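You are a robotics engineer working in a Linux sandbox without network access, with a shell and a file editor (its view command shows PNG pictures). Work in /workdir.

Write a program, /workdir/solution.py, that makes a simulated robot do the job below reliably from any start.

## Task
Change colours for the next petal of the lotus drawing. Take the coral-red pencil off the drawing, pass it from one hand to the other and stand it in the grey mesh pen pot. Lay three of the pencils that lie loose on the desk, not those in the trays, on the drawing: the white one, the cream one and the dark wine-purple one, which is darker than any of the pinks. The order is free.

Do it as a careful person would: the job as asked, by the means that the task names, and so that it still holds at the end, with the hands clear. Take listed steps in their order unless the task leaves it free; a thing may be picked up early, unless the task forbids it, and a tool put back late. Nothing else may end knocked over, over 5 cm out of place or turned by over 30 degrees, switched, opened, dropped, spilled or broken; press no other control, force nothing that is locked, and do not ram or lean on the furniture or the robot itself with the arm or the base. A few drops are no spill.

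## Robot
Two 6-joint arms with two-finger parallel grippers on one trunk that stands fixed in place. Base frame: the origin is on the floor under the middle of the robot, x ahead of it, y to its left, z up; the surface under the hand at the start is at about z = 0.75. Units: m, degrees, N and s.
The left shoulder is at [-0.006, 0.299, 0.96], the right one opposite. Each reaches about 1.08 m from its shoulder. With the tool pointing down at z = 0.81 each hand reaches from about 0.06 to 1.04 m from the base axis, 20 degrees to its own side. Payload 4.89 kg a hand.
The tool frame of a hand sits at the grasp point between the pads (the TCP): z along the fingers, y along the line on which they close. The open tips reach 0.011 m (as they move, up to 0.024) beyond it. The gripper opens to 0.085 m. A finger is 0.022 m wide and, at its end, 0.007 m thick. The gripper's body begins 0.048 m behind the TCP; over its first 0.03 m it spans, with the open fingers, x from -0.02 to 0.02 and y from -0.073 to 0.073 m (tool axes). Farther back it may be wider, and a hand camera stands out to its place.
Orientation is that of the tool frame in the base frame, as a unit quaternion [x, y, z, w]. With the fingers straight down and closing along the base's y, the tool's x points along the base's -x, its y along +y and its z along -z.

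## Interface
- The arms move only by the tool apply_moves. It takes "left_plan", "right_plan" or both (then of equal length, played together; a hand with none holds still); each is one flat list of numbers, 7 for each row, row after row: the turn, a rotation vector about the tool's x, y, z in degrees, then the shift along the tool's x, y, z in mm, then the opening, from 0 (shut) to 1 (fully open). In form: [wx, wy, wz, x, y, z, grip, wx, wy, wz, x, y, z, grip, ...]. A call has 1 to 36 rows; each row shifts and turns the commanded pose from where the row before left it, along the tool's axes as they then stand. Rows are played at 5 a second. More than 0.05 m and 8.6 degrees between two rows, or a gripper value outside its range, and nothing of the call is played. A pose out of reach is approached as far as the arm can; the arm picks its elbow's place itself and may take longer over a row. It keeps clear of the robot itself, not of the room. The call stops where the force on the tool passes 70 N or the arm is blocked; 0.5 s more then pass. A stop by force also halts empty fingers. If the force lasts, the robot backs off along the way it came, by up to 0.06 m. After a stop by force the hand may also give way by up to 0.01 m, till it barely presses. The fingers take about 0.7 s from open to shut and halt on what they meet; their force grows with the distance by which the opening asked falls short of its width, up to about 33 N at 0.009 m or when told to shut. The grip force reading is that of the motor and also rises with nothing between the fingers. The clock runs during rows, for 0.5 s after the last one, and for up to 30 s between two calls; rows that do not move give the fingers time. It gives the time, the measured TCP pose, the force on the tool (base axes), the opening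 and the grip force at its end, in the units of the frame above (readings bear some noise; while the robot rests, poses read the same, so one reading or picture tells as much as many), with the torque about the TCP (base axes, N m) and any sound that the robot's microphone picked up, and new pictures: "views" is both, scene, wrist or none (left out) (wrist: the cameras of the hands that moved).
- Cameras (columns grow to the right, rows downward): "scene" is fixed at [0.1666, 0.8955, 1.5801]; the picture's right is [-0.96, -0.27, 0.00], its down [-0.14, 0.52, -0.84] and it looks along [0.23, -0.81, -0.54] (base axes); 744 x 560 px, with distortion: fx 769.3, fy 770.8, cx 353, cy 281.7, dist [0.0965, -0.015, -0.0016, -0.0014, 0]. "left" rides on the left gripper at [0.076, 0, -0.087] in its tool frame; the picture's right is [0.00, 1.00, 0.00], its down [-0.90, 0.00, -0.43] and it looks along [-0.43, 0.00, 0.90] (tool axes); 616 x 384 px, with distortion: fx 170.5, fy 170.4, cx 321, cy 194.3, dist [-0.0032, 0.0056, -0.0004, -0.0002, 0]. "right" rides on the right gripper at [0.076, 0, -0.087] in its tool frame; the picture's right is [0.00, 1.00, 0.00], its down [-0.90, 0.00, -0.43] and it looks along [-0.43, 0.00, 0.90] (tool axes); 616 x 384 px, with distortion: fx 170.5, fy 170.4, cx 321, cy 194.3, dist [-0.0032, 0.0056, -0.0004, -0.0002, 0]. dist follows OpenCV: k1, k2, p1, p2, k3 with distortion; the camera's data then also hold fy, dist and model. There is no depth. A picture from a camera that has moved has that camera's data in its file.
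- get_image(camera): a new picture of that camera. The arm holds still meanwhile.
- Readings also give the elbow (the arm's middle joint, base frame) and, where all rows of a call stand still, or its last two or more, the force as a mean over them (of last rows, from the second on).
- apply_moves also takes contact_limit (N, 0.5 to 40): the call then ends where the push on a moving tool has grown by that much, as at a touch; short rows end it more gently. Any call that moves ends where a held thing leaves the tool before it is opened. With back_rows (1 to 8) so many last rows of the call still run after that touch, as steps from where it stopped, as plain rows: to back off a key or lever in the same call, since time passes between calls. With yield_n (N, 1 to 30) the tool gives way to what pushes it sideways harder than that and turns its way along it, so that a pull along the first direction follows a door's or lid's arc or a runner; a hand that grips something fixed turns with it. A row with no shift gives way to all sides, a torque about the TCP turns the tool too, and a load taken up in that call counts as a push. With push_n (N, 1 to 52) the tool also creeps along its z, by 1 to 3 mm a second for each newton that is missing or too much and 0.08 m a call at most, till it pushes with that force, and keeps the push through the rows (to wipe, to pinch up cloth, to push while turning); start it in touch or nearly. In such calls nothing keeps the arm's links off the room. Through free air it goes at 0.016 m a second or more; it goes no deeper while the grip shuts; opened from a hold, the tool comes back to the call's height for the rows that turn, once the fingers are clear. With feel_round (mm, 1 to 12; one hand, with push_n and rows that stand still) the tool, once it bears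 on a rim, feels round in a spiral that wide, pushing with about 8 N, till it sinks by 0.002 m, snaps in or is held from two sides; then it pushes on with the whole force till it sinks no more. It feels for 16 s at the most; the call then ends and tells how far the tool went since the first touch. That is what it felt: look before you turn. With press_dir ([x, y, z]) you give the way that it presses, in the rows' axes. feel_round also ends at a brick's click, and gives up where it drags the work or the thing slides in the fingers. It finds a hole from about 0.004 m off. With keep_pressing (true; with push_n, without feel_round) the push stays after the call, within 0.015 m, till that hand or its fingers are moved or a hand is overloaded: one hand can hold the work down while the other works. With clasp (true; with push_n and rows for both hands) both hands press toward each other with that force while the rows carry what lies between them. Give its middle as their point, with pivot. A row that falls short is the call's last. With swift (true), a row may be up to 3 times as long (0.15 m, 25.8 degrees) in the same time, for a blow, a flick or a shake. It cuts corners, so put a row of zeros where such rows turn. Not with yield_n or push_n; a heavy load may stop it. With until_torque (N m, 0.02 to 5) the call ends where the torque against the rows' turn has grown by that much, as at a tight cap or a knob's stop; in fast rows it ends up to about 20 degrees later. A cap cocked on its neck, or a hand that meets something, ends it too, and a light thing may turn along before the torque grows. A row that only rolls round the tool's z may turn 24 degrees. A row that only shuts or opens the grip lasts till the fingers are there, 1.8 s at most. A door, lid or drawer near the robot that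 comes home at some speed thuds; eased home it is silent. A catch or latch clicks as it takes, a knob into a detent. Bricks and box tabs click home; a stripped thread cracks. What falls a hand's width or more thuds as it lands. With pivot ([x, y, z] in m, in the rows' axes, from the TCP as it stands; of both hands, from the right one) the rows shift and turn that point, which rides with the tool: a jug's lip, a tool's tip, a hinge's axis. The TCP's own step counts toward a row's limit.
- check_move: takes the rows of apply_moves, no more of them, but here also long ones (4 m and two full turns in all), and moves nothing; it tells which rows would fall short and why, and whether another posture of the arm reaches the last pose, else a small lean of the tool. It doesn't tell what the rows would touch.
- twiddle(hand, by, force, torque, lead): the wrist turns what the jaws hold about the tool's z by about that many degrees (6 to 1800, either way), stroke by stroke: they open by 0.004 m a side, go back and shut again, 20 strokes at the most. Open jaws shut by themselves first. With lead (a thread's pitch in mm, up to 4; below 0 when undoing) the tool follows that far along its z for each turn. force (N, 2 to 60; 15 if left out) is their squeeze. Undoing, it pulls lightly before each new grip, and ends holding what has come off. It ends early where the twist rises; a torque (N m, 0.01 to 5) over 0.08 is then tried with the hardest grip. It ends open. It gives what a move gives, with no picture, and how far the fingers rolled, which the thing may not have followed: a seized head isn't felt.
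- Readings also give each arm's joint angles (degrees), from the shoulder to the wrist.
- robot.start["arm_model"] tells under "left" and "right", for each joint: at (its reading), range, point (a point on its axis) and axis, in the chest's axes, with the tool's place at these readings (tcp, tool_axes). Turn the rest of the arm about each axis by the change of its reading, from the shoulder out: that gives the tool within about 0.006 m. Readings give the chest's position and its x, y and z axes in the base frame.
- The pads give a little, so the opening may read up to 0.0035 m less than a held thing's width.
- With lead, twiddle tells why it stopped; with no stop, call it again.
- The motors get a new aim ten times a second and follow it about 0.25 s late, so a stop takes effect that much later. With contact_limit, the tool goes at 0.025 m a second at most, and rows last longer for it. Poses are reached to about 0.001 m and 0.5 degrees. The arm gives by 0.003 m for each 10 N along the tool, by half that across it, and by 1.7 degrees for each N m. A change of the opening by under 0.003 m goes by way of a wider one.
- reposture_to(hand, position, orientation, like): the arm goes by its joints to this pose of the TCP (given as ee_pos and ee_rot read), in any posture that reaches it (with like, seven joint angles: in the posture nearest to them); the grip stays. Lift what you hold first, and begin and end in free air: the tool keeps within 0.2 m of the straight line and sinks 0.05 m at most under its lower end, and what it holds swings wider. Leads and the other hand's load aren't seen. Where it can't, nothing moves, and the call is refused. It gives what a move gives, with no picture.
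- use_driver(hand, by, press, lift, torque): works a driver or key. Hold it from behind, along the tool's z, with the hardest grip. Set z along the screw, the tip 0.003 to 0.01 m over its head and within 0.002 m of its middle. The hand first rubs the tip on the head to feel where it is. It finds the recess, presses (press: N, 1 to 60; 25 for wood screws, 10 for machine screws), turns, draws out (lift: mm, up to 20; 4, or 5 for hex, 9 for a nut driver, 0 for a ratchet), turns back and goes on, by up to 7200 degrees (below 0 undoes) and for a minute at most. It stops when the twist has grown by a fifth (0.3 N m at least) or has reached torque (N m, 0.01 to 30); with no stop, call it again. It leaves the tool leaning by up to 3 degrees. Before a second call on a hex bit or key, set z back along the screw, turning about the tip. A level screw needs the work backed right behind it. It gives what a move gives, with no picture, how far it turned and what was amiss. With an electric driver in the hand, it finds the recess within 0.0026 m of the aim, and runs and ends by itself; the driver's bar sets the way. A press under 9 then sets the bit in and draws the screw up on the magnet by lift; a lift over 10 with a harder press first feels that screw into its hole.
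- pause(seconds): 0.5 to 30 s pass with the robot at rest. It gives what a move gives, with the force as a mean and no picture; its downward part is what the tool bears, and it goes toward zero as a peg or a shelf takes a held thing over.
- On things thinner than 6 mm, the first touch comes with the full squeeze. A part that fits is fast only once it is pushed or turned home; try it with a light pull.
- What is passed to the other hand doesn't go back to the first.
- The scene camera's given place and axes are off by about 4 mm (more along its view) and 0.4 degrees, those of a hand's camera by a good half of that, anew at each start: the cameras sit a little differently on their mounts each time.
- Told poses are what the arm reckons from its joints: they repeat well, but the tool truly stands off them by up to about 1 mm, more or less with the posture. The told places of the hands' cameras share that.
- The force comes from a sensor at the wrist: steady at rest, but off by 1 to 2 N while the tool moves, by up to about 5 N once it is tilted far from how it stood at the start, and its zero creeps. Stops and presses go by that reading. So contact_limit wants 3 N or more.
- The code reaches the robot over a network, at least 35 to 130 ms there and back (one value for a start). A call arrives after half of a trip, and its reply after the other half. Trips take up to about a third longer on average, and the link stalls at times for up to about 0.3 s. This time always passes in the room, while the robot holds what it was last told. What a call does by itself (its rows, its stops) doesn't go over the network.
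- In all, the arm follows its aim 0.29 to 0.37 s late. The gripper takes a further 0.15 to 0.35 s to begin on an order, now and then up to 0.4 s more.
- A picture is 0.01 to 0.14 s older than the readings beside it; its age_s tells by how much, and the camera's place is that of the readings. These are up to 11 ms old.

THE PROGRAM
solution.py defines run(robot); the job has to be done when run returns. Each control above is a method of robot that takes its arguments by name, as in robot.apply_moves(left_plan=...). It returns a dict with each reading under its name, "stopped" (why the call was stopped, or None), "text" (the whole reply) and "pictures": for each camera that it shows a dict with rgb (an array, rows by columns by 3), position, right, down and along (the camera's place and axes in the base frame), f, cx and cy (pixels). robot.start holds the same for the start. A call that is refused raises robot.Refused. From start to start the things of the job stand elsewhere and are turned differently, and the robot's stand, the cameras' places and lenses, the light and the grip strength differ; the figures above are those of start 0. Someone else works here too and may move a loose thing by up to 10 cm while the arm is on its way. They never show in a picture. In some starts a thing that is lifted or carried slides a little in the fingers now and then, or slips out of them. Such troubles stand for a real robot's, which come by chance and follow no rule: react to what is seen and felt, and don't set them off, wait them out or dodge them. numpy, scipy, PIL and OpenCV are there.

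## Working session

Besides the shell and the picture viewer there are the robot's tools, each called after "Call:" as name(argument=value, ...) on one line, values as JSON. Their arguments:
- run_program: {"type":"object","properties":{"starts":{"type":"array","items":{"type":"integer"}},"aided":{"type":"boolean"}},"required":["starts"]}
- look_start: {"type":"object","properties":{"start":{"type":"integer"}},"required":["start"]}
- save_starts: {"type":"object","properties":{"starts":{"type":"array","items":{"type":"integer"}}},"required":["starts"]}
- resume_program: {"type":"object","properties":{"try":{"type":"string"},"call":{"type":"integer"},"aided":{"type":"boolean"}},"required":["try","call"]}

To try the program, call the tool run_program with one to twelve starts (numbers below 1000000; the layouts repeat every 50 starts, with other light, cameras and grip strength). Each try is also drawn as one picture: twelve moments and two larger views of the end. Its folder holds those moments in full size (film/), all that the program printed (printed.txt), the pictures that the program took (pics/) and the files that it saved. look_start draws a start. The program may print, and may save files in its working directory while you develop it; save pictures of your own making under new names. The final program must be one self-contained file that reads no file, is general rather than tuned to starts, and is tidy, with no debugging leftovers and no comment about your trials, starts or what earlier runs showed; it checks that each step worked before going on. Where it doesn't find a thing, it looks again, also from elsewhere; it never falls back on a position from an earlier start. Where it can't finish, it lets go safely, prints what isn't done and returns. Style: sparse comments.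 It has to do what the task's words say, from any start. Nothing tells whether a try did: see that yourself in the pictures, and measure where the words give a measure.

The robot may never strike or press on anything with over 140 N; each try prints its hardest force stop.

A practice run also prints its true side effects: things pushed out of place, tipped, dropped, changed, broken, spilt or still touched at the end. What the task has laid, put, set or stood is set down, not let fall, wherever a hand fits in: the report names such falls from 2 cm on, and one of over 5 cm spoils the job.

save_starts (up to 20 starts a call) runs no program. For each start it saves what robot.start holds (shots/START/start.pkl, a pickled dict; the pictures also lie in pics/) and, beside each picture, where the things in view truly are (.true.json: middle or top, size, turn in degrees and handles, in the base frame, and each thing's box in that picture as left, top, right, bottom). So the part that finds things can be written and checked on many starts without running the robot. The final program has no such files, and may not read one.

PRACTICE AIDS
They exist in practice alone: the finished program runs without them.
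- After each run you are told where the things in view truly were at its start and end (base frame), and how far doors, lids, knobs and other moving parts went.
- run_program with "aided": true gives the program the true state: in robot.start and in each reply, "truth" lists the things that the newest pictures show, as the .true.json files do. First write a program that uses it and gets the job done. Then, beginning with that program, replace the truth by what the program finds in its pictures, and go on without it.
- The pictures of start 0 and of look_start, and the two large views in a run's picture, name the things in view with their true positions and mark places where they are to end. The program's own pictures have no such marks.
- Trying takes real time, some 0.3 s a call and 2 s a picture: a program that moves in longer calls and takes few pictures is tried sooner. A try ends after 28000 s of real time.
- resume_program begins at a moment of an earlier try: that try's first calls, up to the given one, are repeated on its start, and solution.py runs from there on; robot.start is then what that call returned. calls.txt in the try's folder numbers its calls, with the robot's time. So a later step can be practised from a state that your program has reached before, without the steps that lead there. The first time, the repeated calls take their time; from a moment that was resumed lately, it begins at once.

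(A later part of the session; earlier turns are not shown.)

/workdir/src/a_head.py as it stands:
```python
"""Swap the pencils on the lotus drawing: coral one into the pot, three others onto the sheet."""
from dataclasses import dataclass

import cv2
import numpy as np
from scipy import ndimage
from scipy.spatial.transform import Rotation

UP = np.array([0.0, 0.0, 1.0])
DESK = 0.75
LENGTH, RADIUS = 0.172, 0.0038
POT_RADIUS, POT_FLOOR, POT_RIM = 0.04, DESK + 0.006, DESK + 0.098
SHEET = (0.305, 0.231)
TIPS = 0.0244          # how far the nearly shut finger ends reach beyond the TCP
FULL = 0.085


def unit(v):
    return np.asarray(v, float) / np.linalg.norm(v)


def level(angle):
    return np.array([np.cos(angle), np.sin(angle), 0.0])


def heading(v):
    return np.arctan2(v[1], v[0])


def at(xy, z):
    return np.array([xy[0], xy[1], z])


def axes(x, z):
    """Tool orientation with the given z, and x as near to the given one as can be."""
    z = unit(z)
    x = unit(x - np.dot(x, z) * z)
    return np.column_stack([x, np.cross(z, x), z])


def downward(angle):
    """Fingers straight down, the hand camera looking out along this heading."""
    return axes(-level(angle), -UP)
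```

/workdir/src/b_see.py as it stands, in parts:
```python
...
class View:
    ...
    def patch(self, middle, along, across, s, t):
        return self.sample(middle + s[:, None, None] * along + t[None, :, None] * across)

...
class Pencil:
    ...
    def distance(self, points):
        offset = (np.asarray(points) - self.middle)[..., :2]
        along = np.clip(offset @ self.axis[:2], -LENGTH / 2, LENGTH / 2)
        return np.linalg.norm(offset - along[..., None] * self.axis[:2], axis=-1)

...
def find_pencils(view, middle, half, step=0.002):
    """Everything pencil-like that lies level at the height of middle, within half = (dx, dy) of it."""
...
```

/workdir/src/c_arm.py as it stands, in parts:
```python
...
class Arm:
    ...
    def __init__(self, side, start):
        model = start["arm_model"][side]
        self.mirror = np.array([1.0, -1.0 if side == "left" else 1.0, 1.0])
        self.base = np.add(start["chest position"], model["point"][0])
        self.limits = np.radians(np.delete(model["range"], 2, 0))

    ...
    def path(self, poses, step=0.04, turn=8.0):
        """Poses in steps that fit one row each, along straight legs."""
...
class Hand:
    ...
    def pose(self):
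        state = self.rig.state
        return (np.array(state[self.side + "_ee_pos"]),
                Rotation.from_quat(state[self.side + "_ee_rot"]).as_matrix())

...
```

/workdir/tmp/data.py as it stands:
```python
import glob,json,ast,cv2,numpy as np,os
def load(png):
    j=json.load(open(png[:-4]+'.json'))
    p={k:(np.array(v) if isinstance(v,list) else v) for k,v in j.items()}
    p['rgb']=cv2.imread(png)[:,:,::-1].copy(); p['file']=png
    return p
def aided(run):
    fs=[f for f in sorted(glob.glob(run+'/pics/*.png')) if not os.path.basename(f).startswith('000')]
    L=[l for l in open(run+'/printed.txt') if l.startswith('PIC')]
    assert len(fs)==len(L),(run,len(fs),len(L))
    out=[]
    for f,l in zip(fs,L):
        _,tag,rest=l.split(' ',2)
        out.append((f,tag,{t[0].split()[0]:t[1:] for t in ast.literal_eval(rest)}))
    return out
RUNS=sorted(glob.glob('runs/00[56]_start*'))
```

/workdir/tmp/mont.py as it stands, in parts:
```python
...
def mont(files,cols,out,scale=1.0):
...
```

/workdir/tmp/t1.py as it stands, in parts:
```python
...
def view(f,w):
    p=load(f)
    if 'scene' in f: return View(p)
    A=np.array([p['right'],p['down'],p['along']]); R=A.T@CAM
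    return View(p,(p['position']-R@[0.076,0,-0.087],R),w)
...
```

View /workdir/tmp/m.png

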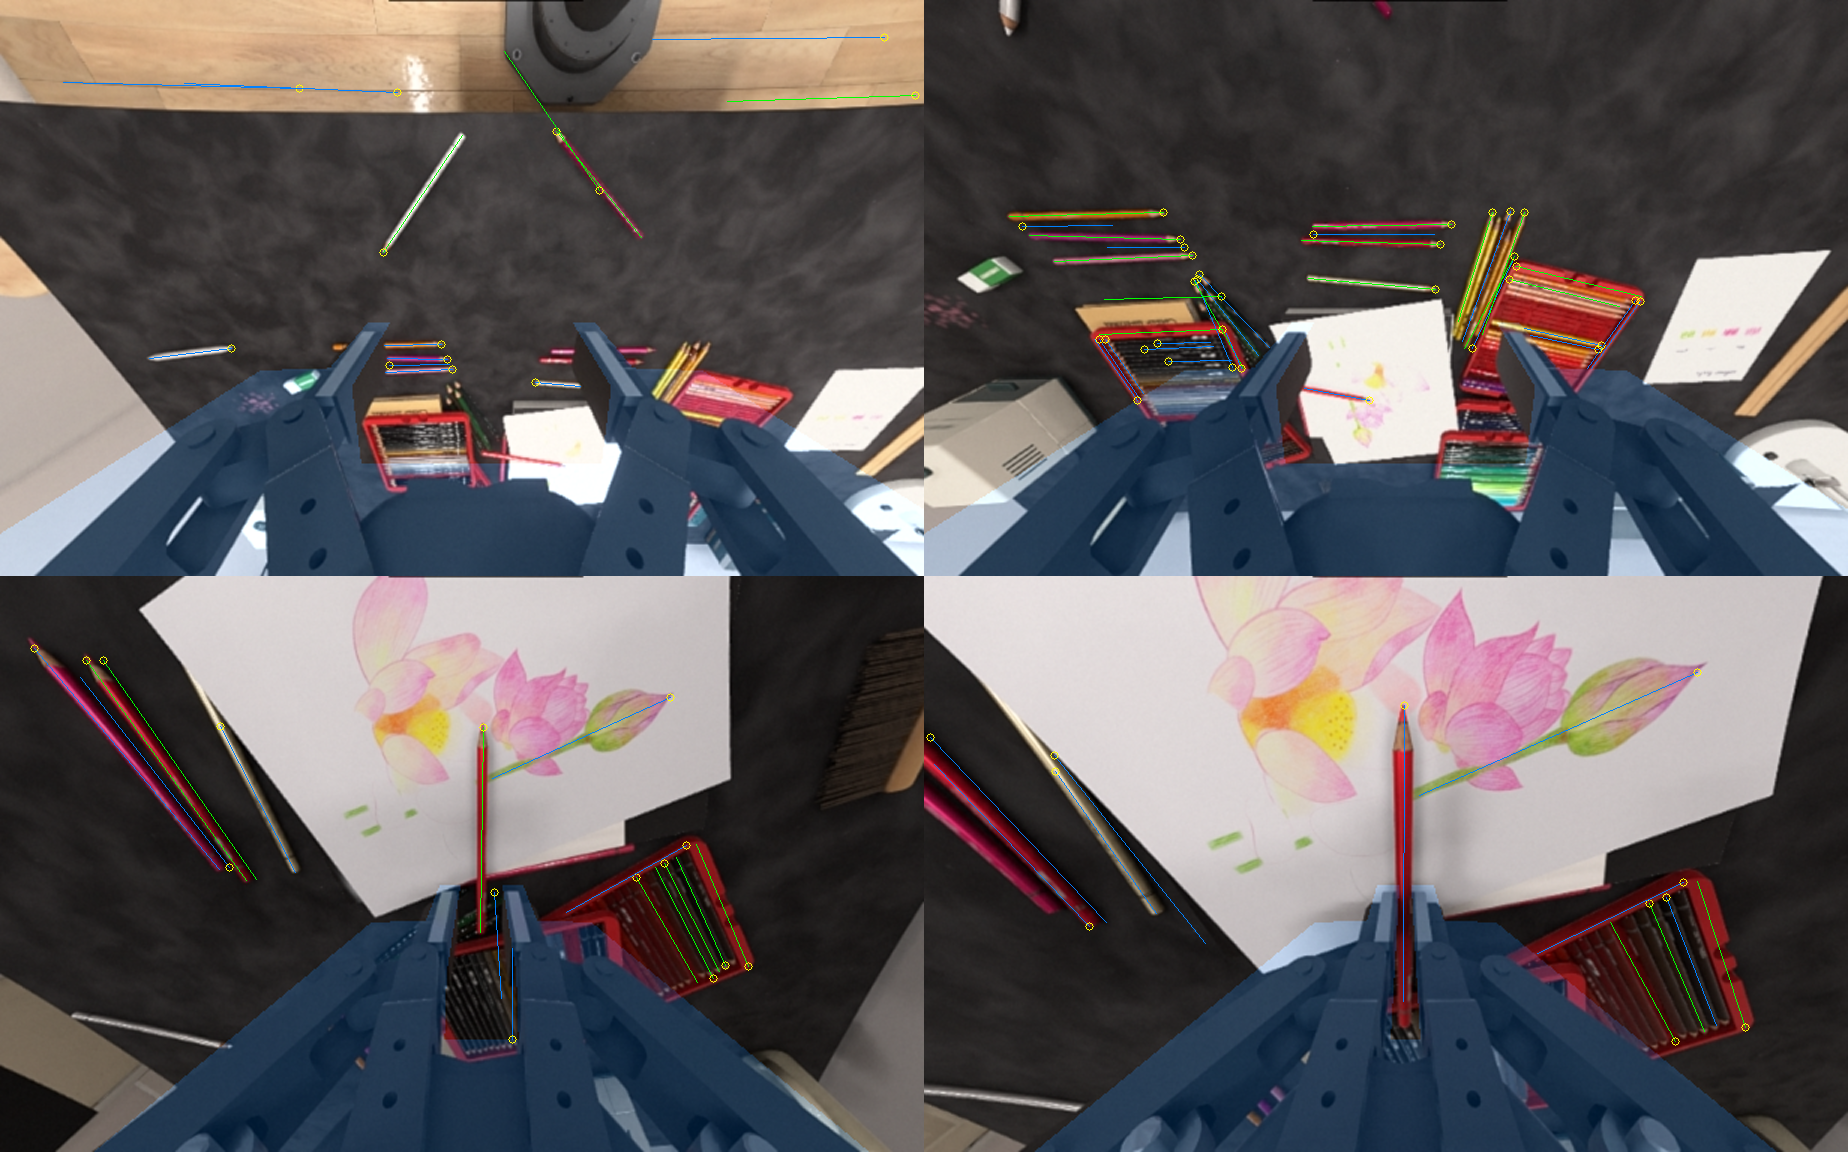

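```bash
cd /workdir && cat > tmp/t2.py <<'EOF'
import sys,pickle; sys.path.insert(0,'tmp')
from t1 import *
out=[]
D={'fuchsia':(0.586,-0.106),'carmine':(0.607,-0.12),'tang':(0.577,-0.44),'magenta':(0.604,-0.44),'rose':(0.63,-0.44),'stump':(0.59,-0.77)}
for run in RUNS:
    A=aided(run); T0={}
    for f,tag,T in A[:5]: T0.update(T)
    dx=T0['neon'][0][0]-0.829; dy=T0['neon'][0][1]+0.215
    for k,(f,tag,T) in enumerate(A):
        if tag not in('survey','hover'): continue
        v=view(f,.085 if tag=='survey' else .022)
        P=find_pencils(v,at(v.origin,0.754)+ (v.axes[2]*[1,1,0])*0.1,(0.25,0.45) if tag=='survey' else (0.2,0.2))
        for p in P:
            name='?'
            for n,t in T.items():
                if n in('white','cream','mulberry') and t[0][2]<0.76 and p.distance(t[0])<0.012 and abs(p.axis@level(np.radians(t[1])))>0.98: name=n
            if name=='?':
                for n,c in D.items():
                    if p.distance(np.array([c[0]+dx,c[1]+dy,0]))<0.008 and abs(p.axis[1])>0.97: name=n
            out.append((run,k,tag,name,p.__dict__,v.desk,(dx,dy)))
pickle.dump(out,open('tmp/stats.pkl','wb'))
EOF
time python3 tmp/t2.py
python3 - <<'EOF'
import pickle,numpy as np
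out=pickle.load(open('/workdir/tmp/stats.pkl','rb'))
np.set_printoptions(precision=2,suppress=True,linewidth=200)
for name in ['white','cream','mulberry','fuchsia','carmine','magenta','rose','tang','stump']:
  for tag in('survey','hover'):
    S=[o[4] for o in out if o[3]==name and o[2]==tag and o[4]['whole'] and o[4]['length']>0.12 and o[4]['score']>0.6]
    if not S: continue
    C=np.array([s['colour'] for s in S])
    q=lambda x:np.percentile(x,[0,50,100])
    print(name,tag,len(S),'R',q(C[:,0]),'G/R',q(C[:,1]/C[:,0]),'B/R',q(C[:,2]/C[:,0]),'len',q([s['length']*100 for s in S]),'w',q([s['width']*1000 for s in S]),'sc',q([s['score'] for s in S]))
EOF
```

```text
white survey 27 R [0.42 3.55 3.9 ] G/R [0.99 1.05 1.18] B/R [0.99 1.03 1.23] len [12.9 17.1 17.7] w [ 6.5  7.5 12. ] sc [0.61 0.9  0.91]
white hover 26 R [2.62 3.57 4.02] G/R [1.02 1.05 1.17] B/R [1.   1.03 1.23] len [16.65 17.1  17.85] w [6. 7. 8.] sc [0.86 0.9  0.92]
cream survey 38 R [2.87 3.65 4.48] G/R [0.98 1.01 1.17] B/R [0.83 0.89 1.13] len [12.6  16.73 17.1 ] w [5.5 6.5 9.5] sc [0.76 0.9  0.92]
cream hover 31 R [0.42 3.55 4.78] G/R [0.93 1.01 1.16] B/R [0.81 0.89 1.1 ] len [12.75 16.65 17.25] w [ 5.   6.5 12. ] sc [0.65 0.9  0.93]
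mulberry survey 30 R [1.95 2.21 2.56] G/R [0.2  0.37 0.52] B/R [0.52 0.62 0.7 ] len [16.05 17.1  17.4 ] w [3.  6.5 9. ] sc [0.72 0.76 0.81]
mulberry hover 26 R [1.96 2.28 2.81] G/R [0.24 0.33 0.64] B/R [0.55 0.59 0.78] len [16.5  17.02 18.15] w [3.5 6.  7. ] sc [0.76 0.78 0.81]
fuchsia survey 62 R [0.73 3.35 4.33] G/R [0.23 0.42 0.95] B/R [0.54 0.66 0.97] len [12.45 16.27 17.55] w [ 4.5  6.5 14. ] sc [0.7  0.85 0.89]
fuchsia hover 4 R [0.92 3.79 3.86] G/R [0.32 0.36 0.58] B/R [0.6  0.62 0.63] len [15.   16.27 16.65] w [ 6.5  7.5 12. ] sc [0.82 0.87 0.88]
carmine survey 44 R [0.97 3.24 4.05] G/R [0.2  0.37 0.57] B/R [0.32 0.46 0.64] len [15.45 16.8  17.85] w [ 4.5  6.  12. ] sc [0.68 0.85 0.88]
carmine hover 1 R [3.43 3.43 3.43] G/R [0.28 0.28 0.28] B/R [0.39 0.39 0.39] len [17.1 17.1 17.1] w [8. 8. 8.] sc [0.83 0.83 0.83]
magenta survey 33 R [2.57 2.92 3.54] G/R [0.26 0.31 0.52] B/R [0.75 0.78 0.93] len [13.65 17.1  17.7 ] w [4.5 6.5 9. ] sc [0.79 0.85 0.89]
magenta hover 4 R [3.19 3.33 3.57] G/R [0.39 0.41 0.42] B/R [0.84 0.86 0.88] len [16.65 17.02 17.1 ] w [5.5  6.25 6.5 ] sc [0.87 0.87 0.88]
rose survey 37 R [2.83 3.51 4.08] G/R [0.63 0.7  0.97] B/R [0.75 0.8  1.08] len [14.7  17.25 17.85] w [5.5 7.  9. ] sc [0.83 0.89 0.9 ]
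rose hover 3 R [3.38 3.47 4.  ] G/R [0.8  0.85 0.89] B/R [0.9  0.94 0.97] len [16.5  17.1  17.25] w [6.5 7.  7.5] sc [0.89 0.89 0.9 ]
tang survey 38 R [2.82 3.55 4.14] G/R [0.6  0.67 0.96] B/R [0.14 0.27 0.66] len [12.75 17.25 17.7 ] w [5.5 7.  8.5] sc [0.83 0.87 0.89]
tang hover 3 R [3.35 4.   4.01] G/R [0.77 0.8  0.86] B/R [0.47 0.48 0.55] len [16.5  16.65 17.1 ] w [6.5 6.5 7. ] sc [0.88 0.9  0.9 ]
stump survey 4 R [2.88 3.59 3.75] G/R [1.03 1.04 1.18] B/R [1.01 1.02 1.22] len [13.8  13.88 14.1 ] w [10. 10. 11.] sc [0.87 0.89 0.9 ]
real	1m1.915s
user	1m2.196s
sys	0m6.993s
```

```bash
cd /workdir && python3 - <<'EOF'
import sys; sys.path.insert(0,'tmp')
from data import *; from mont import mont
fs=[]
for r in ['runs/006_start1','runs/006_start5','runs/006_start12']:
    A=aided(r)
    fs+=[A[0][0]]+[a[0] for a in A if a[1] in('pot','released') and 'left' in a[0]]
mont(fs,3,'tmp/m2.png',1.0)
EOF
```

```text
(no output)
```

View /workdir/tmp/m2.png

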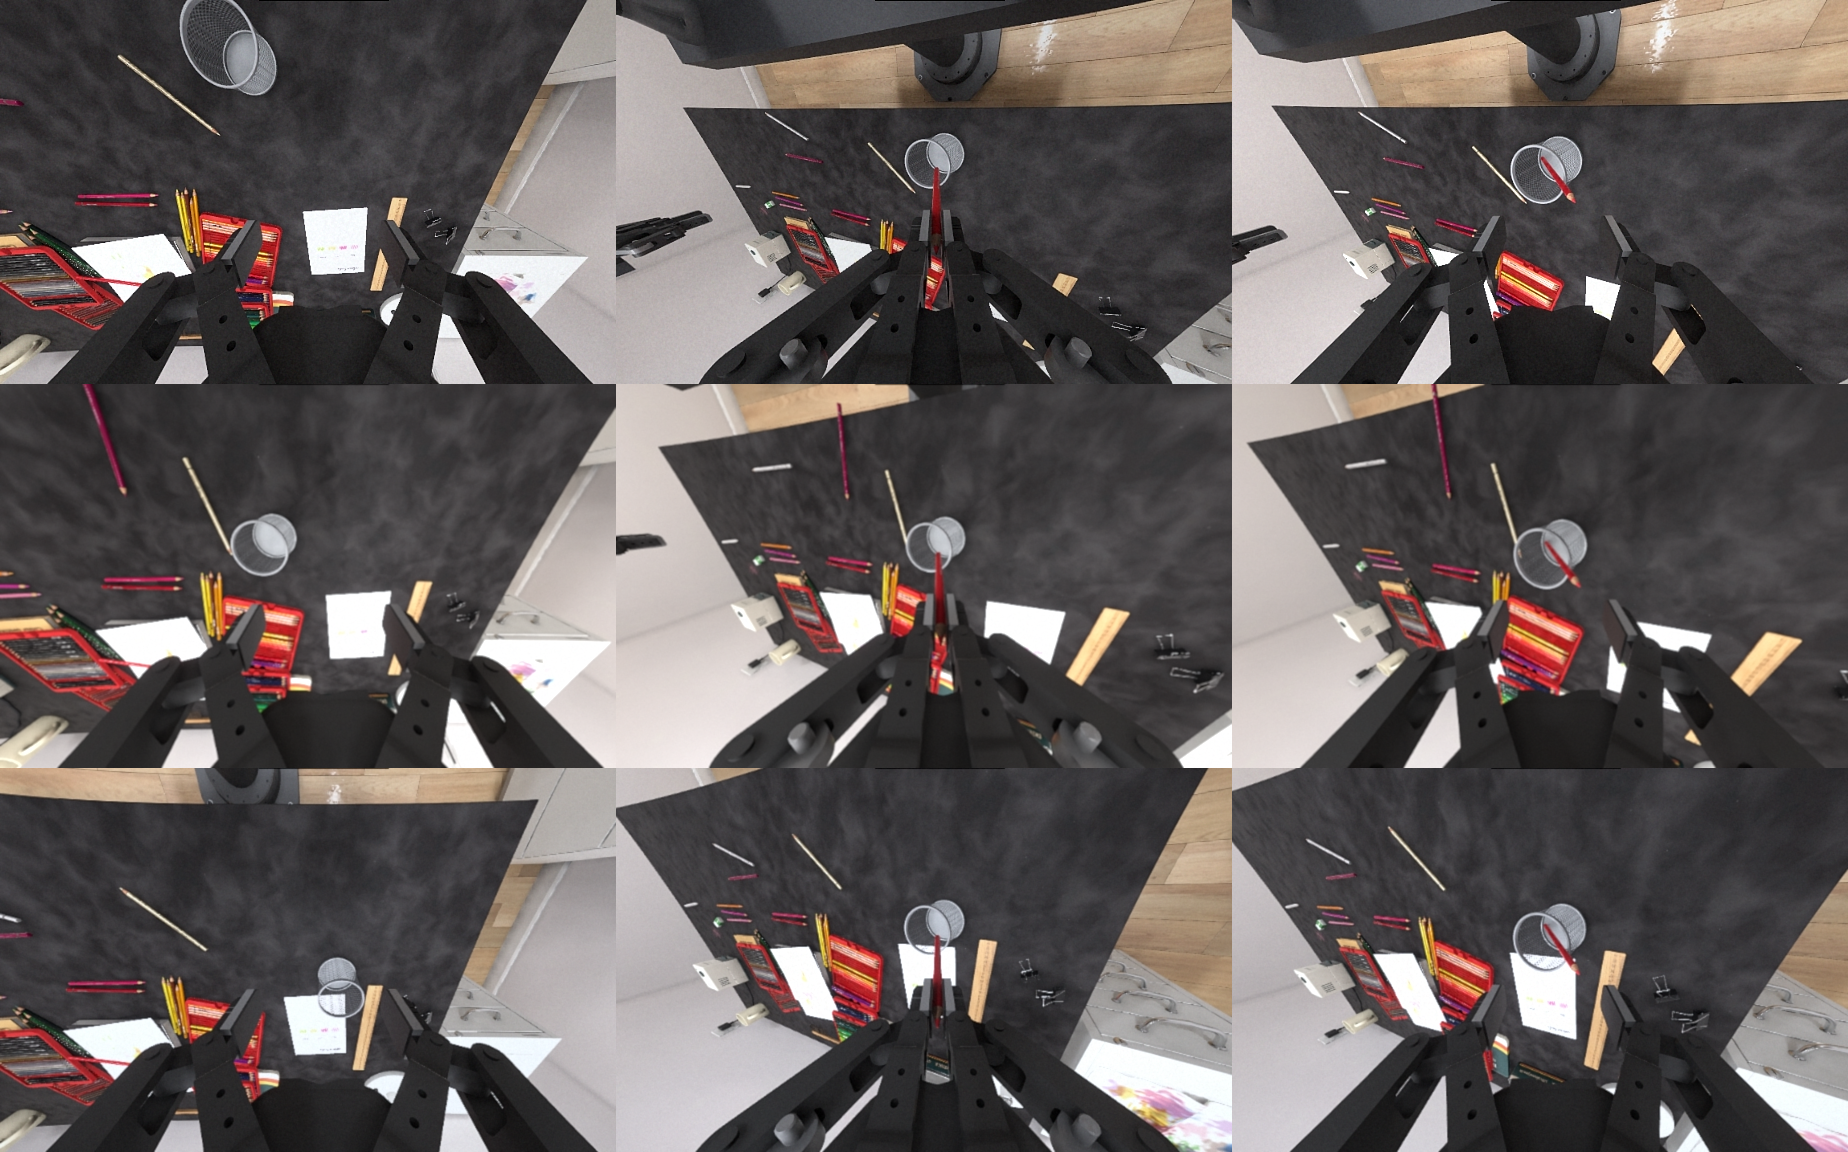

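```bash
cd /workdir && python3 - <<'EOF'
import sys,pickle; sys.path.insert(0,'tmp')
from t1 import *
out=pickle.load(open('tmp/stats.pkl','rb'))
np.set_printoptions(precision=2,suppress=True,linewidth=200)
names=['white','cream','rose','mulberry','fuchsia','magenta','carmine']
rows=[]
for run in RUNS:
    A=aided(run); line=[]; txt=''
    for n in names:
        S=[o for o in out if o[0]==run and o[3]==n and o[2]=='survey' and o[4]['whole'] and o[4]['length']>0.15 and o[4]['colour'][0]>1.5]
        if not S: line.append(np.zeros((40,250,3),np.uint8)); txt+=' '*16; continue
        o=min(S,key=lambda o:o[4]['range']); v=view(A[o[1]][0],.085); p=o[4]
        rgb,_=v.patch(p['middle'],np.cross(UP,p['axis']),p['axis'],np.arange(-20,20)*0.0008,np.arange(-125,125)*0.0008)
        line.append(rgb[:,:,::-1].astype(np.uint8)); txt+=' %-15s'%str((p['colour']*o[5]).astype(int))
    print(run[9:].ljust(8),v.desk.astype(int),txt)
    rows.append(np.hstack(line))
cv2.imwrite('tmp/m.png',np.vstack(rows))
EOF
```

```text
start2   [58 54 55]  [233 228 226]   [245 239 215]   [226 154 179]   [160  53  93]   [220  66 126]   [197  59 147]   [200  43  66]  
start1   [56 54 55]  [217 216 218]   [213 206 185]   [202 137 161]   [136  35  73]   [212  58 119]   [169  49 129]   [186  41  63]  
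start11  [54 49 49]  [233 226 224]   [233 221 203]   [203 137 157]   [134  38  73]   [209  70 121]   [177  68 137]   [185  64  81]  
start12  [48 44 43]  [214 206 200]   [198 184 159]   [167  99 116]   [130  44  72]   [178  42  88]   [140  34  95]   [190  66  81]  
start16  [58 55 56]  [242 240 240]   [231 223 202]   [216 133 160]   [142  38  79]   [220  54 120]   [175  43 126]   [197  42  66]  
start17  [51 47 46]  [237 231 226]   [208 196 171]   [212 137 159]   [146  56  87]   [192  50  99]   [178  51 129]   [171  42  60]  
start21  [51 49 51]  [226 225 227]   [239 234 214]   [190 134 156]   [109  26  59]   [198  71 121]   [157  55 125]   [177  57  76]  
start24  [51 48 48]  [235 232 232]   [206 193 168]   [206 140 162]   [128  47  78]   [204  70 120]   [179  64 141]   [184  64  82]  
start3   [49 48 48]  [222 226 226]   [207 192 166]   [193 129 151]   [132  49  81]   [186  51 104]   [160  47 121]   [163  35  55]  
start4   [42 39 40]  [199 194 195]   [182 171 150]   [166 107 127]   [113  47  71]   [165  49  95]   [133  36  99]   [146  34  51]  
start5   [75 63 59]  [254 252 249]   [246 233 197]   [251 196 211]                   [246  95 150]   [241  83 175]   [237  80  99]  
start7   [49 48 51]  [215 220 224]   [199 202 189]   [174 111 138]   [128  42  80]   [170  39  96]   [143  37 111]   [193  70  94]  
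start9   [59 55 56]                  [236 226 206]   [231 146 174]   [172  69 108]   [211  52 115]   [197  52 143]   [189  44  66]  
```

View /workdir/tmp/m.png

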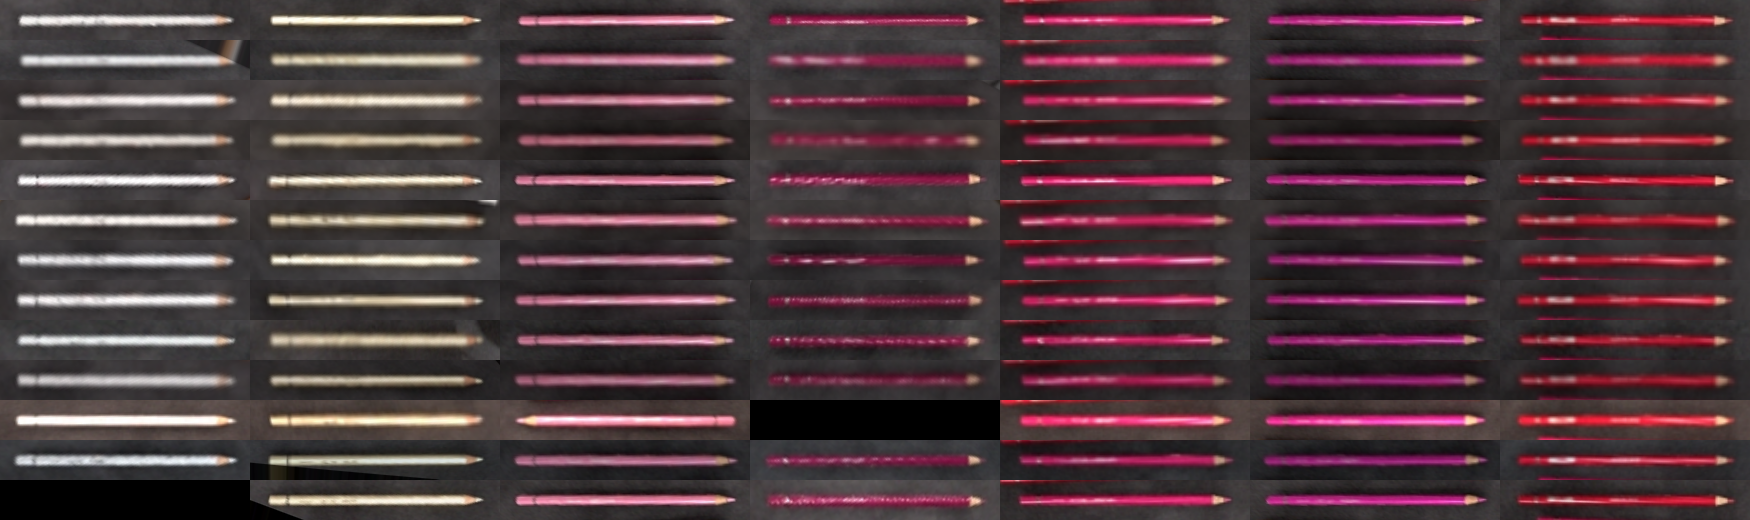

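```bash
cd /workdir && cat > src/a_head.py <<'EOF'
"""Swap the pencils on the lotus drawing: the coral one into the pot, three others onto the sheet."""
from dataclasses import dataclass, replace
from itertools import product

import cv2
import numpy as np
from scipy import ndimage
from scipy.spatial.transform import Rotation

X, Y, UP = np.eye(3)
DESK = 0.75
LENGTH, RADIUS, CONE = 0.172, 0.0038, 0.018
POT_RADIUS, POT_FLOOR, POT_RIM = 0.04, DESK + 0.006, DESK + 0.098
SHEET, SHEET_TOP = np.array([0.305, 0.231]), DESK + 0.022
FULL, NARROW = 0.085, 0.022
TIPS = 0.0244          # how far the nearly shut finger ends reach beyond the TCP
CAMERA = np.array([0.076, 0.0, -0.087])


class Trouble(Exception):
    """A step did not work out."""


def unit(v):
    return np.asarray(v, float) / np.linalg.norm(v)


def level(angle):
    return np.array([np.cos(angle), np.sin(angle), 0.0])


def heading(v):
    return np.arctan2(v[1], v[0])


def at(xy, z):
    return np.array([xy[0], xy[1], z])


def span(half, step):
    n = int(round(half / step))
    return np.arange(-n, n + 1) * step


def turned(about, angle):
    return Rotation.from_rotvec(angle * about).as_matrix()


def axes(x, z):
    """Tool orientation with the given z, and x as near to the given one as can be."""
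    z = unit(z)
    x = unit(x - np.dot(x, z) * z)
    return np.column_stack([x, np.cross(z, x), z])


def downward(angle):
    """Fingers straight down, the hand camera looking out along this heading."""
    return axes(-level(angle), -UP)

EOF
cat > src/b_see.py <<'EOF'

# ---------------------------------------------------------------- pictures

class View:
    """A hand camera's picture, with that hand's own gripper masked out."""

    def __init__(self, picture, pose, width):
        self.rgb = picture["rgb"].astype(np.float32)
        self.origin = np.asarray(picture["position"], float)
        self.axes = np.array([picture[k] for k in ("right", "down", "along")], float)
        self.lens = [picture["f"], picture.get("fy", picture["f"]), picture["cx"], picture["cy"]]
        self.dist = picture.get("dist", np.zeros(5))
        self.free = np.ones(self.rgb.shape[:2], np.uint8)
        self.mask_gripper(pose, width / 2)
        self.desk = self.desk_brightness()

    def mask_gripper(self, pose, half):
        end = TIPS + 0.002 - 0.013 * (2 * half / FULL) ** 2.5
        parts = [[(0.012, half, end), (0.012, half + 0.01, end), (-0.012, half, end),
                  (0.012, half + 0.012, end - 0.04), (-0.012, half, end - 0.04), (0.012, half, -0.06)],
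                 [(0.016, half + 0.002, end - 0.034), (0.016, half + 0.024, end - 0.036),
                  (0.016, 0.6 * half + 0.055, -0.07), (0.02, 0.08, -0.09), (0.02, 0.004, -0.09)],
                 [(0.015, -0.03, -0.054), (0.015, 0.03, -0.054), (0.04, 0.04, -0.1), (0.04, -0.04, -0.1)]]
        for part, side in product(parts, (1, -1)):
            u, v, _ = self.pixels(pose[0] + np.multiply(part, [1, side, 1]) @ pose[1].T)
            cv2.fillConvexPoly(self.free, cv2.convexHull(np.int32(np.column_stack([u, v]))), 0)

    def pixels(self, points):
        x, y, z = np.moveaxis((points - self.origin) @ self.axes.T, -1, 0)
        x, y = np.clip([x, y] / np.maximum(z, 0.01), -3, 3)
        k1, k2, p1, p2, k3 = self.dist
        r2 = x * x + y * y
        radial = 1 + r2 * (k1 + r2 * (k2 + r2 * k3))
        fx, fy, cx, cy = self.lens
        u = cx + fx * (x * radial + 2 * p1 * x * y + p2 * (r2 + 2 * x * x))
        v = cy + fy * (y * radial + 2 * p2 * x * y + p1 * (r2 + 2 * y * y))
        return u, v, (z > 0.01) & (radial > 0.7) & (r2 < 6)

    def sample(self, points):
        """Colours at a grid of 3D points, and which of them are in sight."""
        u, v, ahead = self.pixels(points)
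        u, v = np.float32(u), np.float32(v)
        rgb = cv2.remap(self.rgb, u, v, cv2.INTER_LINEAR, borderMode=cv2.BORDER_REPLICATE)
        return rgb, ahead & (cv2.remap(self.free, u, v, cv2.INTER_NEAREST) > 0)

    def patch(self, middle, along, across, s, t):
        return self.sample(middle + s[:, None, None] * along + t[None, :, None] * across)

    def onto(self, point, z):
        """Where the line of sight through a point meets this height."""
        return self.origin + (point - self.origin) * (z - self.origin[2]) / (point[2] - self.origin[2])

    def desk_brightness(self):
        rgb, seen = self.patch(at(self.origin, DESK), X, Y, span(0.35, 0.01), span(0.35, 0.01))
        grey = rgb[seen & (np.ptp(rgb, axis=2) < 0.25 * rgb.max(2) + 3) & (rgb.max(2) < 120)]
        return float(np.median(grey.mean(1))) if len(grey) > 20 else 50.0


def ridge(rgb, gap):
    """How far each pixel's colour stands out from both of its sides along axis 1."""
    a, b = rgb - np.roll(rgb, gap, 1), rgb - np.roll(rgb, -gap, 1)
    aa, bb, ab = (np.einsum("ijk,ijk->ij", p, q) for p, q in ((a, a), (b, b), (a, b)))
    return np.sqrt(np.clip(np.minimum(np.minimum(aa, bb), ab), 0, None))


def redness(rgb):
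    return np.clip(((rgb[..., 0] - rgb[..., 1:].max(-1)) / (rgb[..., 0] + 20) - 0.22) / 0.2, 0, 1)


def best_run(gain):
    """First and last index of the stretch with the largest sum."""
    total = np.concatenate([[0], np.cumsum(gain)])
    last = np.argmax(total - np.minimum.accumulate(total))
    return int(np.argmin(total[:last + 1])), int(max(last - 1, 0))


def best_over_angles(images, angles, rate):
    """Per pixel, the best that rate makes of the images with axis 0 laid along each angle."""
    rows, columns = images[0].shape[:2]
    size = int(np.hypot(rows, columns)) + 2
    best, angle = np.zeros((rows, columns), np.float32), np.zeros((rows, columns))
    for degrees in angles:
        turn = cv2.getRotationMatrix2D((columns // 2, rows // 2), -float(degrees), 1)
        turn[:, 2] += (size // 2 - columns // 2, size // 2 - rows // 2)
        score = rate(*(cv2.warpAffine(np.float32(image), turn, (size, size)) for image in images))
        score = cv2.warpAffine(score, turn, (columns, rows), flags=cv2.WARP_INVERSE_MAP | cv2.INTER_LINEAR)
        angle[score > best] = np.radians(degrees)
        best = np.maximum(best, score)
    return best, angle


@dataclass
class Pencil:
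    middle: np.ndarray
    axis: np.ndarray       # from the blunt end to the point
    length: float = LENGTH
    width: float = 2 * RADIUS
    colour: np.ndarray = None
    light: float = 0.0     # brightest channel as a multiple of the desk's brightness
    apart: float = 1.0     # share of its sides where bare desk shows
    score: float = 1.0
    whole: bool = True     # both ends in sight

    def points(self, n=2):
        return self.middle + np.outer(np.linspace(-0.5, 0.5, n), self.axis) * LENGTH

    def distance(self, points):
        offset = (np.asarray(points) - self.middle)[..., :2]
        along = np.clip(offset @ self.axis[:2], -self.length / 2, self.length / 2)
        return np.linalg.norm(offset - along[..., None] * self.axis[:2], axis=-1)

    def same(self, other, tolerance=0.01):
        return abs(self.axis @ other.axis) > 0.98 and min(
            self.distance(other.middle), other.distance(self.middle)) < tolerance

    @property
    def kind(self):
        """White and cream count as pale, the wine-purple one is the dark one among the pinks."""
        red, green, blue = self.colour
        if min(self.colour) > 0.68 * max(self.colour) and (red + blue) / 2 - green < 0.07 * red:
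            return "pale" if self.light > 2.3 else "other"
        hue = (blue - green) / max(red - green, 1)
        if green > 0.68 * red or self.light < 1.5:
            return "other"
        if -0.12 < hue < 0.22:
            return "red"
        return "wine" if 0.22 <= hue < 0.53 and self.light < 3.2 else "other"


def fit_pencil(view, middle, axis):
    """Refines a rough level line into a measured pencil."""
    s, t = span(0.135, 0.0015), span(0.02, 0.0005)
    mid, inner = len(t) // 2, np.flatnonzero(np.abs(s) < 0.075)
    for reach in (9, 4, 2, 0):
        across = np.cross(UP, axis)
        rgb, seen = view.patch(middle, axis, across, s, t)
        contrast = ridge(cv2.blur(rgb, (5, 1)), 15) * seen / view.desk
        soft = np.float32(contrast / (contrast + 0.5))
        shifts = np.linspace(-reach, reach, 13)
        first, last = (g.reshape(-1, 1) for g in np.meshgrid(shifts, shifts))
        columns = mid + first + (last - first) * np.linspace(0, 1, len(inner))
        values = ndimage.map_coordinates(cv2.GaussianBlur(soft, (0, 0), 4, sigmaY=0.1),
                                         [np.broadcast_to(inner, columns.shape), columns], order=1)
        k = np.argmax(values.mean(1))
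        middle = middle + across * (first[k] + last[k]) * 0.00025
        axis = unit(axis * 0.15 + across * (last[k] - first[k]) * 0.0005)
    line = contrast[:, mid - 1:mid + 2].mean(1)
    typical = np.percentile(line[inner], 60)
    a, b = best_run(np.minimum(line, 0.7 * typical) - 0.35 * typical)
    if typical < 0.12 or b - a < 35:
        return None
    section = np.median(rgb[a + 10:b - 9], axis=0)
    stand = np.linalg.norm(section - (section[mid - 16] + section[mid + 16]) / 2, axis=1)
    width = 0.0005 * np.sum(stand[mid - 15:mid + 16] > 0.5 * stand[mid - 4:mid + 5].max())
    colour = section[mid - 4:mid + 5].mean(0)
    core = rgb[:, mid - 1:mid + 2].mean(1)
    odd = np.linalg.norm(core / np.linalg.norm(core, axis=1, keepdims=True).clip(1) - unit(colour), axis=1)
    point = 1 if odd[b - 10:b - 1].mean() > odd[a + 2:a + 11].mean() else -1
    sides = rgb[a:b + 1][:, (np.abs(t) > 0.009) & (np.abs(t) < 0.014)]
    apart = np.mean((sides.max(2) < 2 * view.desk) & (np.ptp(sides, axis=2) < 0.6 * view.desk))
    whole = a > 3 and b < len(s) - 4 and seen[a - 3:b + 4, mid].all()
    return Pencil(middle + axis * (s[a] + s[b]) / 2, point * axis, s[b] - s[a], width, colour,
                  colour.max() / view.desk, apart, soft[a:b + 1, mid].mean(), bool(whole))


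def find_pencils(view, middle, half, least=0.3, step=0.002):
    """Everything pencil-like that lies level at the height of middle, within half = (dx, dy) of it."""
    def rate(rgb, seen):
        contrast = ridge(cv2.blur(rgb, (1, 5)), int(round(0.0078 / step))) * seen
        return cv2.blur(np.sqrt(contrast / (contrast + 0.5)), (1, int(0.15 / step))) ** 2

    s, t = span(half[0], step), span(half[1], step)
    rgb, seen = view.patch(middle, X, Y, s, t)
    best, angle = best_over_angles((cv2.GaussianBlur(rgb, (0, 0), 0.5) / view.desk, seen), range(0, 180, 4), rate)
    peaks = np.argwhere((best == ndimage.maximum_filter(best, 5)) & (best > least))
    tried, found = [], []
    for i, j in sorted(peaks, key=lambda p: -best[p[0], p[1]])[:300]:
        rough = Pencil(middle + (s[i], t[j], 0), level(angle[i, j]), 0.14)
        if not any(rough.same(other, 0.005) for other in tried):
            tried.append(rough)
            pencil = fit_pencil(view, rough.middle, rough.axis)
            if pencil and not any(pencil.same(other, 0.005) for other in found):
                found.append(pencil)
    return found


@dataclass
class Sheet:
    middle: np.ndarray
    axis: np.ndarray       # the long one, pointing away from the robot
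    score: float

    def margin(self, points):
        """How far inside its edges these points lie."""
        offset = (np.asarray(points) - self.middle) @ np.column_stack([self.axis, np.cross(UP, self.axis)])
        return (SHEET / 2 - np.abs(offset)).min(-1)


def find_sheet(view, around, half, step=0.003):
    """The rectangle of the drawing's size that is paper inside and no paper just outside."""
    def rate(paper, seen):
        def share(outer, inner):
            sizes = [tuple(int(n) | 1 for n in np.maximum(SHEET[::-1] + 2 * grow, 0) / step) for grow in (outer, inner)]
            hit, count = (np.subtract(*(cv2.boxFilter(image, -1, size, normalize=False) for size in sizes))
                          for image in (paper, seen))
            return hit / (count + 0.05 * (np.prod(sizes[0]) - np.prod(sizes[1])))
        return np.minimum(share(0, -0.015), share(0, -1) + 0.1) - share(0.015, 0)

    s = span(half, step)
    rgb, seen = view.patch(at(around, SHEET_TOP), X, Y, s, s)
    images = ((rgb.min(2) > 2 * view.desk) & seen, seen)
    angles = np.arange(0, 180, 5)
    for _ in range(2):
        best, angle = best_over_angles(images, angles, rate)
        i, j = np.unravel_index(np.argmax(best), best.shape)
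        angles = np.degrees(angle[i, j]) + np.arange(-4, 5)
    axis = level(angle[i, j])
    middle = at(around, SHEET_TOP) + (s[i], s[j], 0)
    return Sheet(middle, axis * np.sign(axis @ middle), float(best[i, j]))


def find_pot(view, around, half, step=0.002):
    """The pot's foot point and a score: a thin ring at the rim's height over a grey floor."""
    s = span(half, step)
    radius = np.hypot(*np.meshgrid(*[span(POT_RADIUS + 0.02, step)] * 2))

    def share(image, seen, where):
        kernel = np.float32(where) / where.sum()
        return cv2.filter2D(np.float32(image * seen), -1, kernel) / np.maximum(
            cv2.filter2D(np.float32(seen), -1, kernel), 0.8)

    rgb, seen = view.patch(at(around, POT_RIM), X, Y, s, s)
    grey = np.uint8(rgb.min(2))
    thin = cv2.absdiff(grey, cv2.medianBlur(grey, 9)) / view.desk
    rim = share(thin / (thin + 0.3), seen, np.abs(radius - POT_RADIUS + 0.001) < 0.0013)
    rgb, seen = view.patch(at(around, POT_FLOOR), X, Y, s, s)
    steel = (rgb.min(2) > 1.5 * view.desk) & (np.ptp(rgb, axis=2) < 0.2 * rgb.max(2))
    floor = share(steel, seen, radius < POT_RADIUS - 0.004) - share(steel, seen, np.abs(radius - 0.053) < 0.006)
    score = rim * np.clip(floor / 0.6, 0, 1)
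    i, j = np.unravel_index(np.argmax(score), score.shape)
    return at(around, POT_FLOOR) + (s[i], s[j], 0), float(score[i, j])


def red_along(view, starts, directions, s):
    """Mean redness along each of these lines, over what is in sight of them."""
    rgb, seen = view.sample(starts[:, None] + s[None, :, None] * directions[:, None])
    return (redness(rgb) * seen).sum(1) / np.maximum(seen.sum(1), 0.5 * len(s))


def red_reach(view, start, direction, across):
    """How far a red barrel goes on from start along this direction; None if there is none."""
    s = np.arange(0, 0.32, 0.001)
    rgb, seen = view.patch(start, direction, across, s, span(0.005, 0.001))
    red = ndimage.median_filter((redness(rgb) * seen).max(1), 7) > 0.5
    if not red[:30].any():
        return None
    first = np.argmax(red)
    return s[first + np.argmin(np.append(red[first:-1], False))]


def find_standing(views, pot):
    """The red pencil that leans in the pot, as seen in all these views; None if there is none."""
    pairs = list(product(np.radians(range(0, 360, 6)), np.radians(range(100, 270, 10)), (0.029, 0.033, 0.037)))
    feet = np.array([pot + 0.033 * level(side + gap) + RADIUS * UP for side, gap, _ in pairs])
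    ways = np.array([unit(at(pot + out * level(side), POT_RIM) - foot) for (side, _, out), foot in zip(pairs, feet)])
    score = np.min([red_along(view, feet, ways, np.linspace(0.03, LENGTH - CONE - 0.005, 24)) for view in views], 0)
    k = np.argmax(score)
    return Pencil(feet[k] + ways[k] * LENGTH / 2, ways[k], score=score[k]) if score[k] > 0.6 else None

EOF
cat > tmp/t1.py <<'EOF'
import sys,time; sys.path.insert(0,'tmp')
from data import *
exec(open('src/a_head.py').read()+open('src/b_see.py').read())
np.set_printoptions(precision=3,suppress=True,linewidth=200)
CAM=np.array([[0,1,0],[-0.9027,0,-0.4303],[-0.4303,0,0.9027]])
def pose_of(p):
    A=np.array([p['right'],p['down'],p['along']]); R=A.T@CAM
    return (p['position']-R@[0.076,0,-0.087],R)
def view(f,w):
    p=load(f); v=View(p,pose_of(p),w); v.pose=pose_of(p); return v
def draw(v,P,scale=2):
    im=cv2.resize((v.rgb[:,:,::-1]+(v.free[...,None]==0)*np.array([50,25,0])).clip(0,255).astype(np.uint8),None,fx=scale,fy=scale,interpolation=cv2.INTER_CUBIC)
    for p in P:
        u,w,_=v.pixels(p.middle+np.outer([-.5,.5],p.axis)*p.length)
        q=((np.column_stack([u,w])+0.5)*scale).astype(int)
        ok=0.15<p.length<0.185
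        cv2.line(im,q[0],q[1],(0,255,0) if ok else (255,128,0),1); cv2.circle(im,q[1],4,(0,255,255),1)
    return im
EOF
cat > tmp/t3.py <<'EOF'
from t1 import *
for run in RUNS:
    A=aided(run); T0={}
    for f,tag,T in A[:5]: T0.update(T)
    dx=T0['neon'][0][0]-0.829; dy=T0['neon'][0][1]+0.215; sc=np.array([0.846+dx,-0.122+dy,0.772])
    txt=run[9:].ljust(8)
    t=time.time()
    for k,(f,tag,T) in enumerate(A):
        if tag=='survey' and k in(0,2,3,4) or tag in('over',) and k<24 or tag=='end':
            v=view(f,.085 if tag=='survey' else .0076 if tag=='over' else 0.022); s=find_sheet(v,v.origin+[0.15,0,0],0.45)
            txt+=' %s%d[%.0f %.0f° %.2f]'%(tag[0],k,np.linalg.norm(s.middle-sc)*1000,np.degrees(heading(s.axis)),s.score)
    print(txt,round(time.time()-t,1)); txt=' '*8; t=time.time(); pot=np.array(T0['pen'][0]); VS=[]
    for k,(f,tag,T) in enumerate(A):
        if tag=='survey' and k<4 or tag in('pot','released','parked','in') and 'left' in f:
            v=view(f,{'pot':.0076,'in':.0076,'released':.07}.get(tag,.085)); p,s=find_pot(v,v.origin,0.45)
            txt+=' %s%d[%.0f %.2f]'%(tag[0],k,np.linalg.norm((p-pot)[:2])*1000,s)
            if tag in('released','parked'): VS.append(v)
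            if tag=='released': pp=p; tr=T.get('neon')
            if k==0: v0=v
    st=find_standing(VS,pp); st1=find_standing(VS[:1],pp)
    print(txt,round(time.time()-t,1),'stand',st and (round(st.score,2),(st.middle-tr[0]).round(3)),st1 and round(st1.score,2),find_standing([v0],pp) is None)
EOF
python3 tmp/t3.py
```

```text
start2   s0[3 13° 0.57] s2[524 4° 0.66] s3[4 10° 0.72] s4[4 10° 0.72] o23[3 10° 0.76] e35[4 11° 0.76] 2.0
         s0[5 0.62] s1[646 0.23] s2[1 0.60] s3[471 0.23] p15[6 0.68] i17[7 0.66] r18[5 0.70] p19[6 0.72] 1.0 stand (np.float64(0.95), array([-0.006, -0.003,  0.004])) 1.0 True
start1   s0[6 12° 0.59] s2[560 95° 0.65] s3[2 10° 0.70] s4[3 10° 0.68] o23[1 10° 0.77] e35[2 9° 0.74] 1.6
         s0[2 0.74] s1[614 0.17] s2[4 0.61] s3[608 0.20] p15[1 0.73] i17[3 0.68] r18[4 0.77] p19[2 0.78] 1.0 stand (np.float64(0.93), array([0.003, 0.001, 0.003])) 1.0 True
start11  s0[904 0° 0.67] s2[517 4° 0.74] s3[3 10° 0.67] s4[5 10° 0.71] o23[1 10° 0.78] e35[8 11° 0.74] 1.6
         s0[5 0.77] s1[713 0.19] s2[188 0.16] s3[286 0.24] p15[2 0.68] i17[4 0.63] r18[4 0.72] p19[6 0.61] 1.0 stand (np.float64(0.98), array([-0.001,  0.006,  0.009])) 1.0 True
start12  s0[709 90° 0.74] s2[679 -90° 0.68] s3[8 11° 0.68] s4[3 10° 0.76] o23[1 10° 0.75] e35[5 10° 0.53] 1.5
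         s0[4 0.64] s1[664 0.13] s2[8 0.75] s3[677 0.30] p15[3 0.66] i17[3 0.61] r18[2 0.68] p19[9 0.42] 1.0 stand (np.float64(0.89), array([0.007, 0.013, 0.007])) 1.0 True
start16  s0[1096 0° 0.56] s2[4 10° 0.55] s3[3 11° 0.67] s4[3 10° 0.70] o23[6 10° 0.75] e35[3 12° 0.71] 1.5
         s0[3 0.69] s1[784 0.28] s2[3 0.76] s3[558 0.32] p15[0 0.68] i17[1 0.66] r18[2 0.67] p19[5 0.72] 1.0 stand (np.float64(0.88), array([0.004, 0.004, 0.003])) 1.0 True
start17  s0[930 0° 0.61] s2[53 -81° 0.72] s3[5 9° 0.49] s4[4 10° 0.57] o23[8 10° 0.64] e35[46 -79° 0.58] 1.7
         s0[2 0.64] s1[744 0.17] s2[6 0.24] s3[660 0.20] p15[3 0.65] i17[4 0.63] r18[4 0.70] p19[5 0.68] 1.1 stand (np.float64(1.0), array([ 0.   , -0.002,  0.004])) 1.0 True
start21  s0[1080 0° 0.65] s2[516 4° 0.68] s3[4 10° 0.64] s4[5 10° 0.72] o23[3 10° 0.77] e35[6 9° 0.64] 1.6
         s0[2 0.62] s1[718 0.15] s2[319 0.11] s3[436 0.22] p15[2 0.66] i17[5 0.64] r18[3 0.71] p19[4 0.70] 1.1 stand (np.float64(1.0), array([0.001, 0.   , 0.004])) 1.0 True
start24  s0[690 90° 0.74] s2[530 6° 0.69] s3[6 10° 0.62] s4[9 10° 0.67] o23[6 10° 0.71] e35[9 10° 0.70] 1.7
         s0[5 0.49] s1[415 0.21] s2[6 0.82] s3[7 0.73] p15[4 0.64] i17[6 0.61] r18[7 0.66] p19[9 0.58] 1.1 stand None 1.0 True
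start3   s0[925 0° 0.70] s2[688 -90° 0.67] s3[1 9° 0.68] s4[3 10° 0.73] o23[1 10° 0.79] e35[4 11° 0.69] 1.6
         s0[5 0.71] s1[520 0.23] s2[2 0.70] s3[3 0.41] p15[4 0.62] i17[7 0.64] r18[7 0.66] p19[6 0.64] 1.0 stand (np.float64(0.7), array([ 0.002, -0.003,  0.005])) 1.0 True
start4   s0[695 -90° 0.69] s2[703 -90° 0.67] s3[1 9° 0.54] s4[3 10° 0.65] o23[4 10° 0.78] e35[18 0° 0.53] 1.6
         s0[4 0.69] s1[670 0.15] s2[3 0.81] s3[593 0.22] p15[3 0.69] i17[3 0.66] r18[4 0.72] p19[4 0.71] 1.0 stand (np.float64(1.0), array([0.007, 0.01 , 0.007])) 1.0 True
start5   s0[8 9° 0.64] s2[521 4° 0.76] s3[4 10° 0.62] s4[617 0° 0.64] o23[1 10° 0.78] e35[6 10° 0.70] 1.5
         s0[5 0.66] s1[502 0.18] s2[1 0.80] s3[321 0.21] p15[4 0.65] i17[3 0.67] r18[1 0.68] p19[4 0.69] 1.0 stand (np.float64(0.89), array([-0.001,  0.005,  0.002])) 1.0 True
start7   s0[928 90° 0.71] s2[23 9° 0.61] s3[3 11° 0.61] s4[3 10° 0.65] o23[8 10° 0.70] e35[4 13° 0.66] 1.6
         s0[3 0.68] s1[618 0.21] s2[6 0.66] s3[634 0.31] p15[3 0.69] i17[3 0.65] r18[2 0.74] p19[3 0.79] 1.0 stand None 1.0 True
start9   s0[1099 0° 0.54] s2[572 95° 0.62] s3[2 11° 0.63] s4[3 11° 0.63] o23[7 10° 0.69] e35[8 12° 0.67] 1.5
         s0[4 0.63] s1[866 0.26] s2[7 0.69] s3[700 0.31] p15[2 0.63] i17[3 0.62] r18[3 0.59] p19[8 0.55] 1.0 stand (np.float64(1.0), array([0.005, 0.011, 0.008])) 1.0 True
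```

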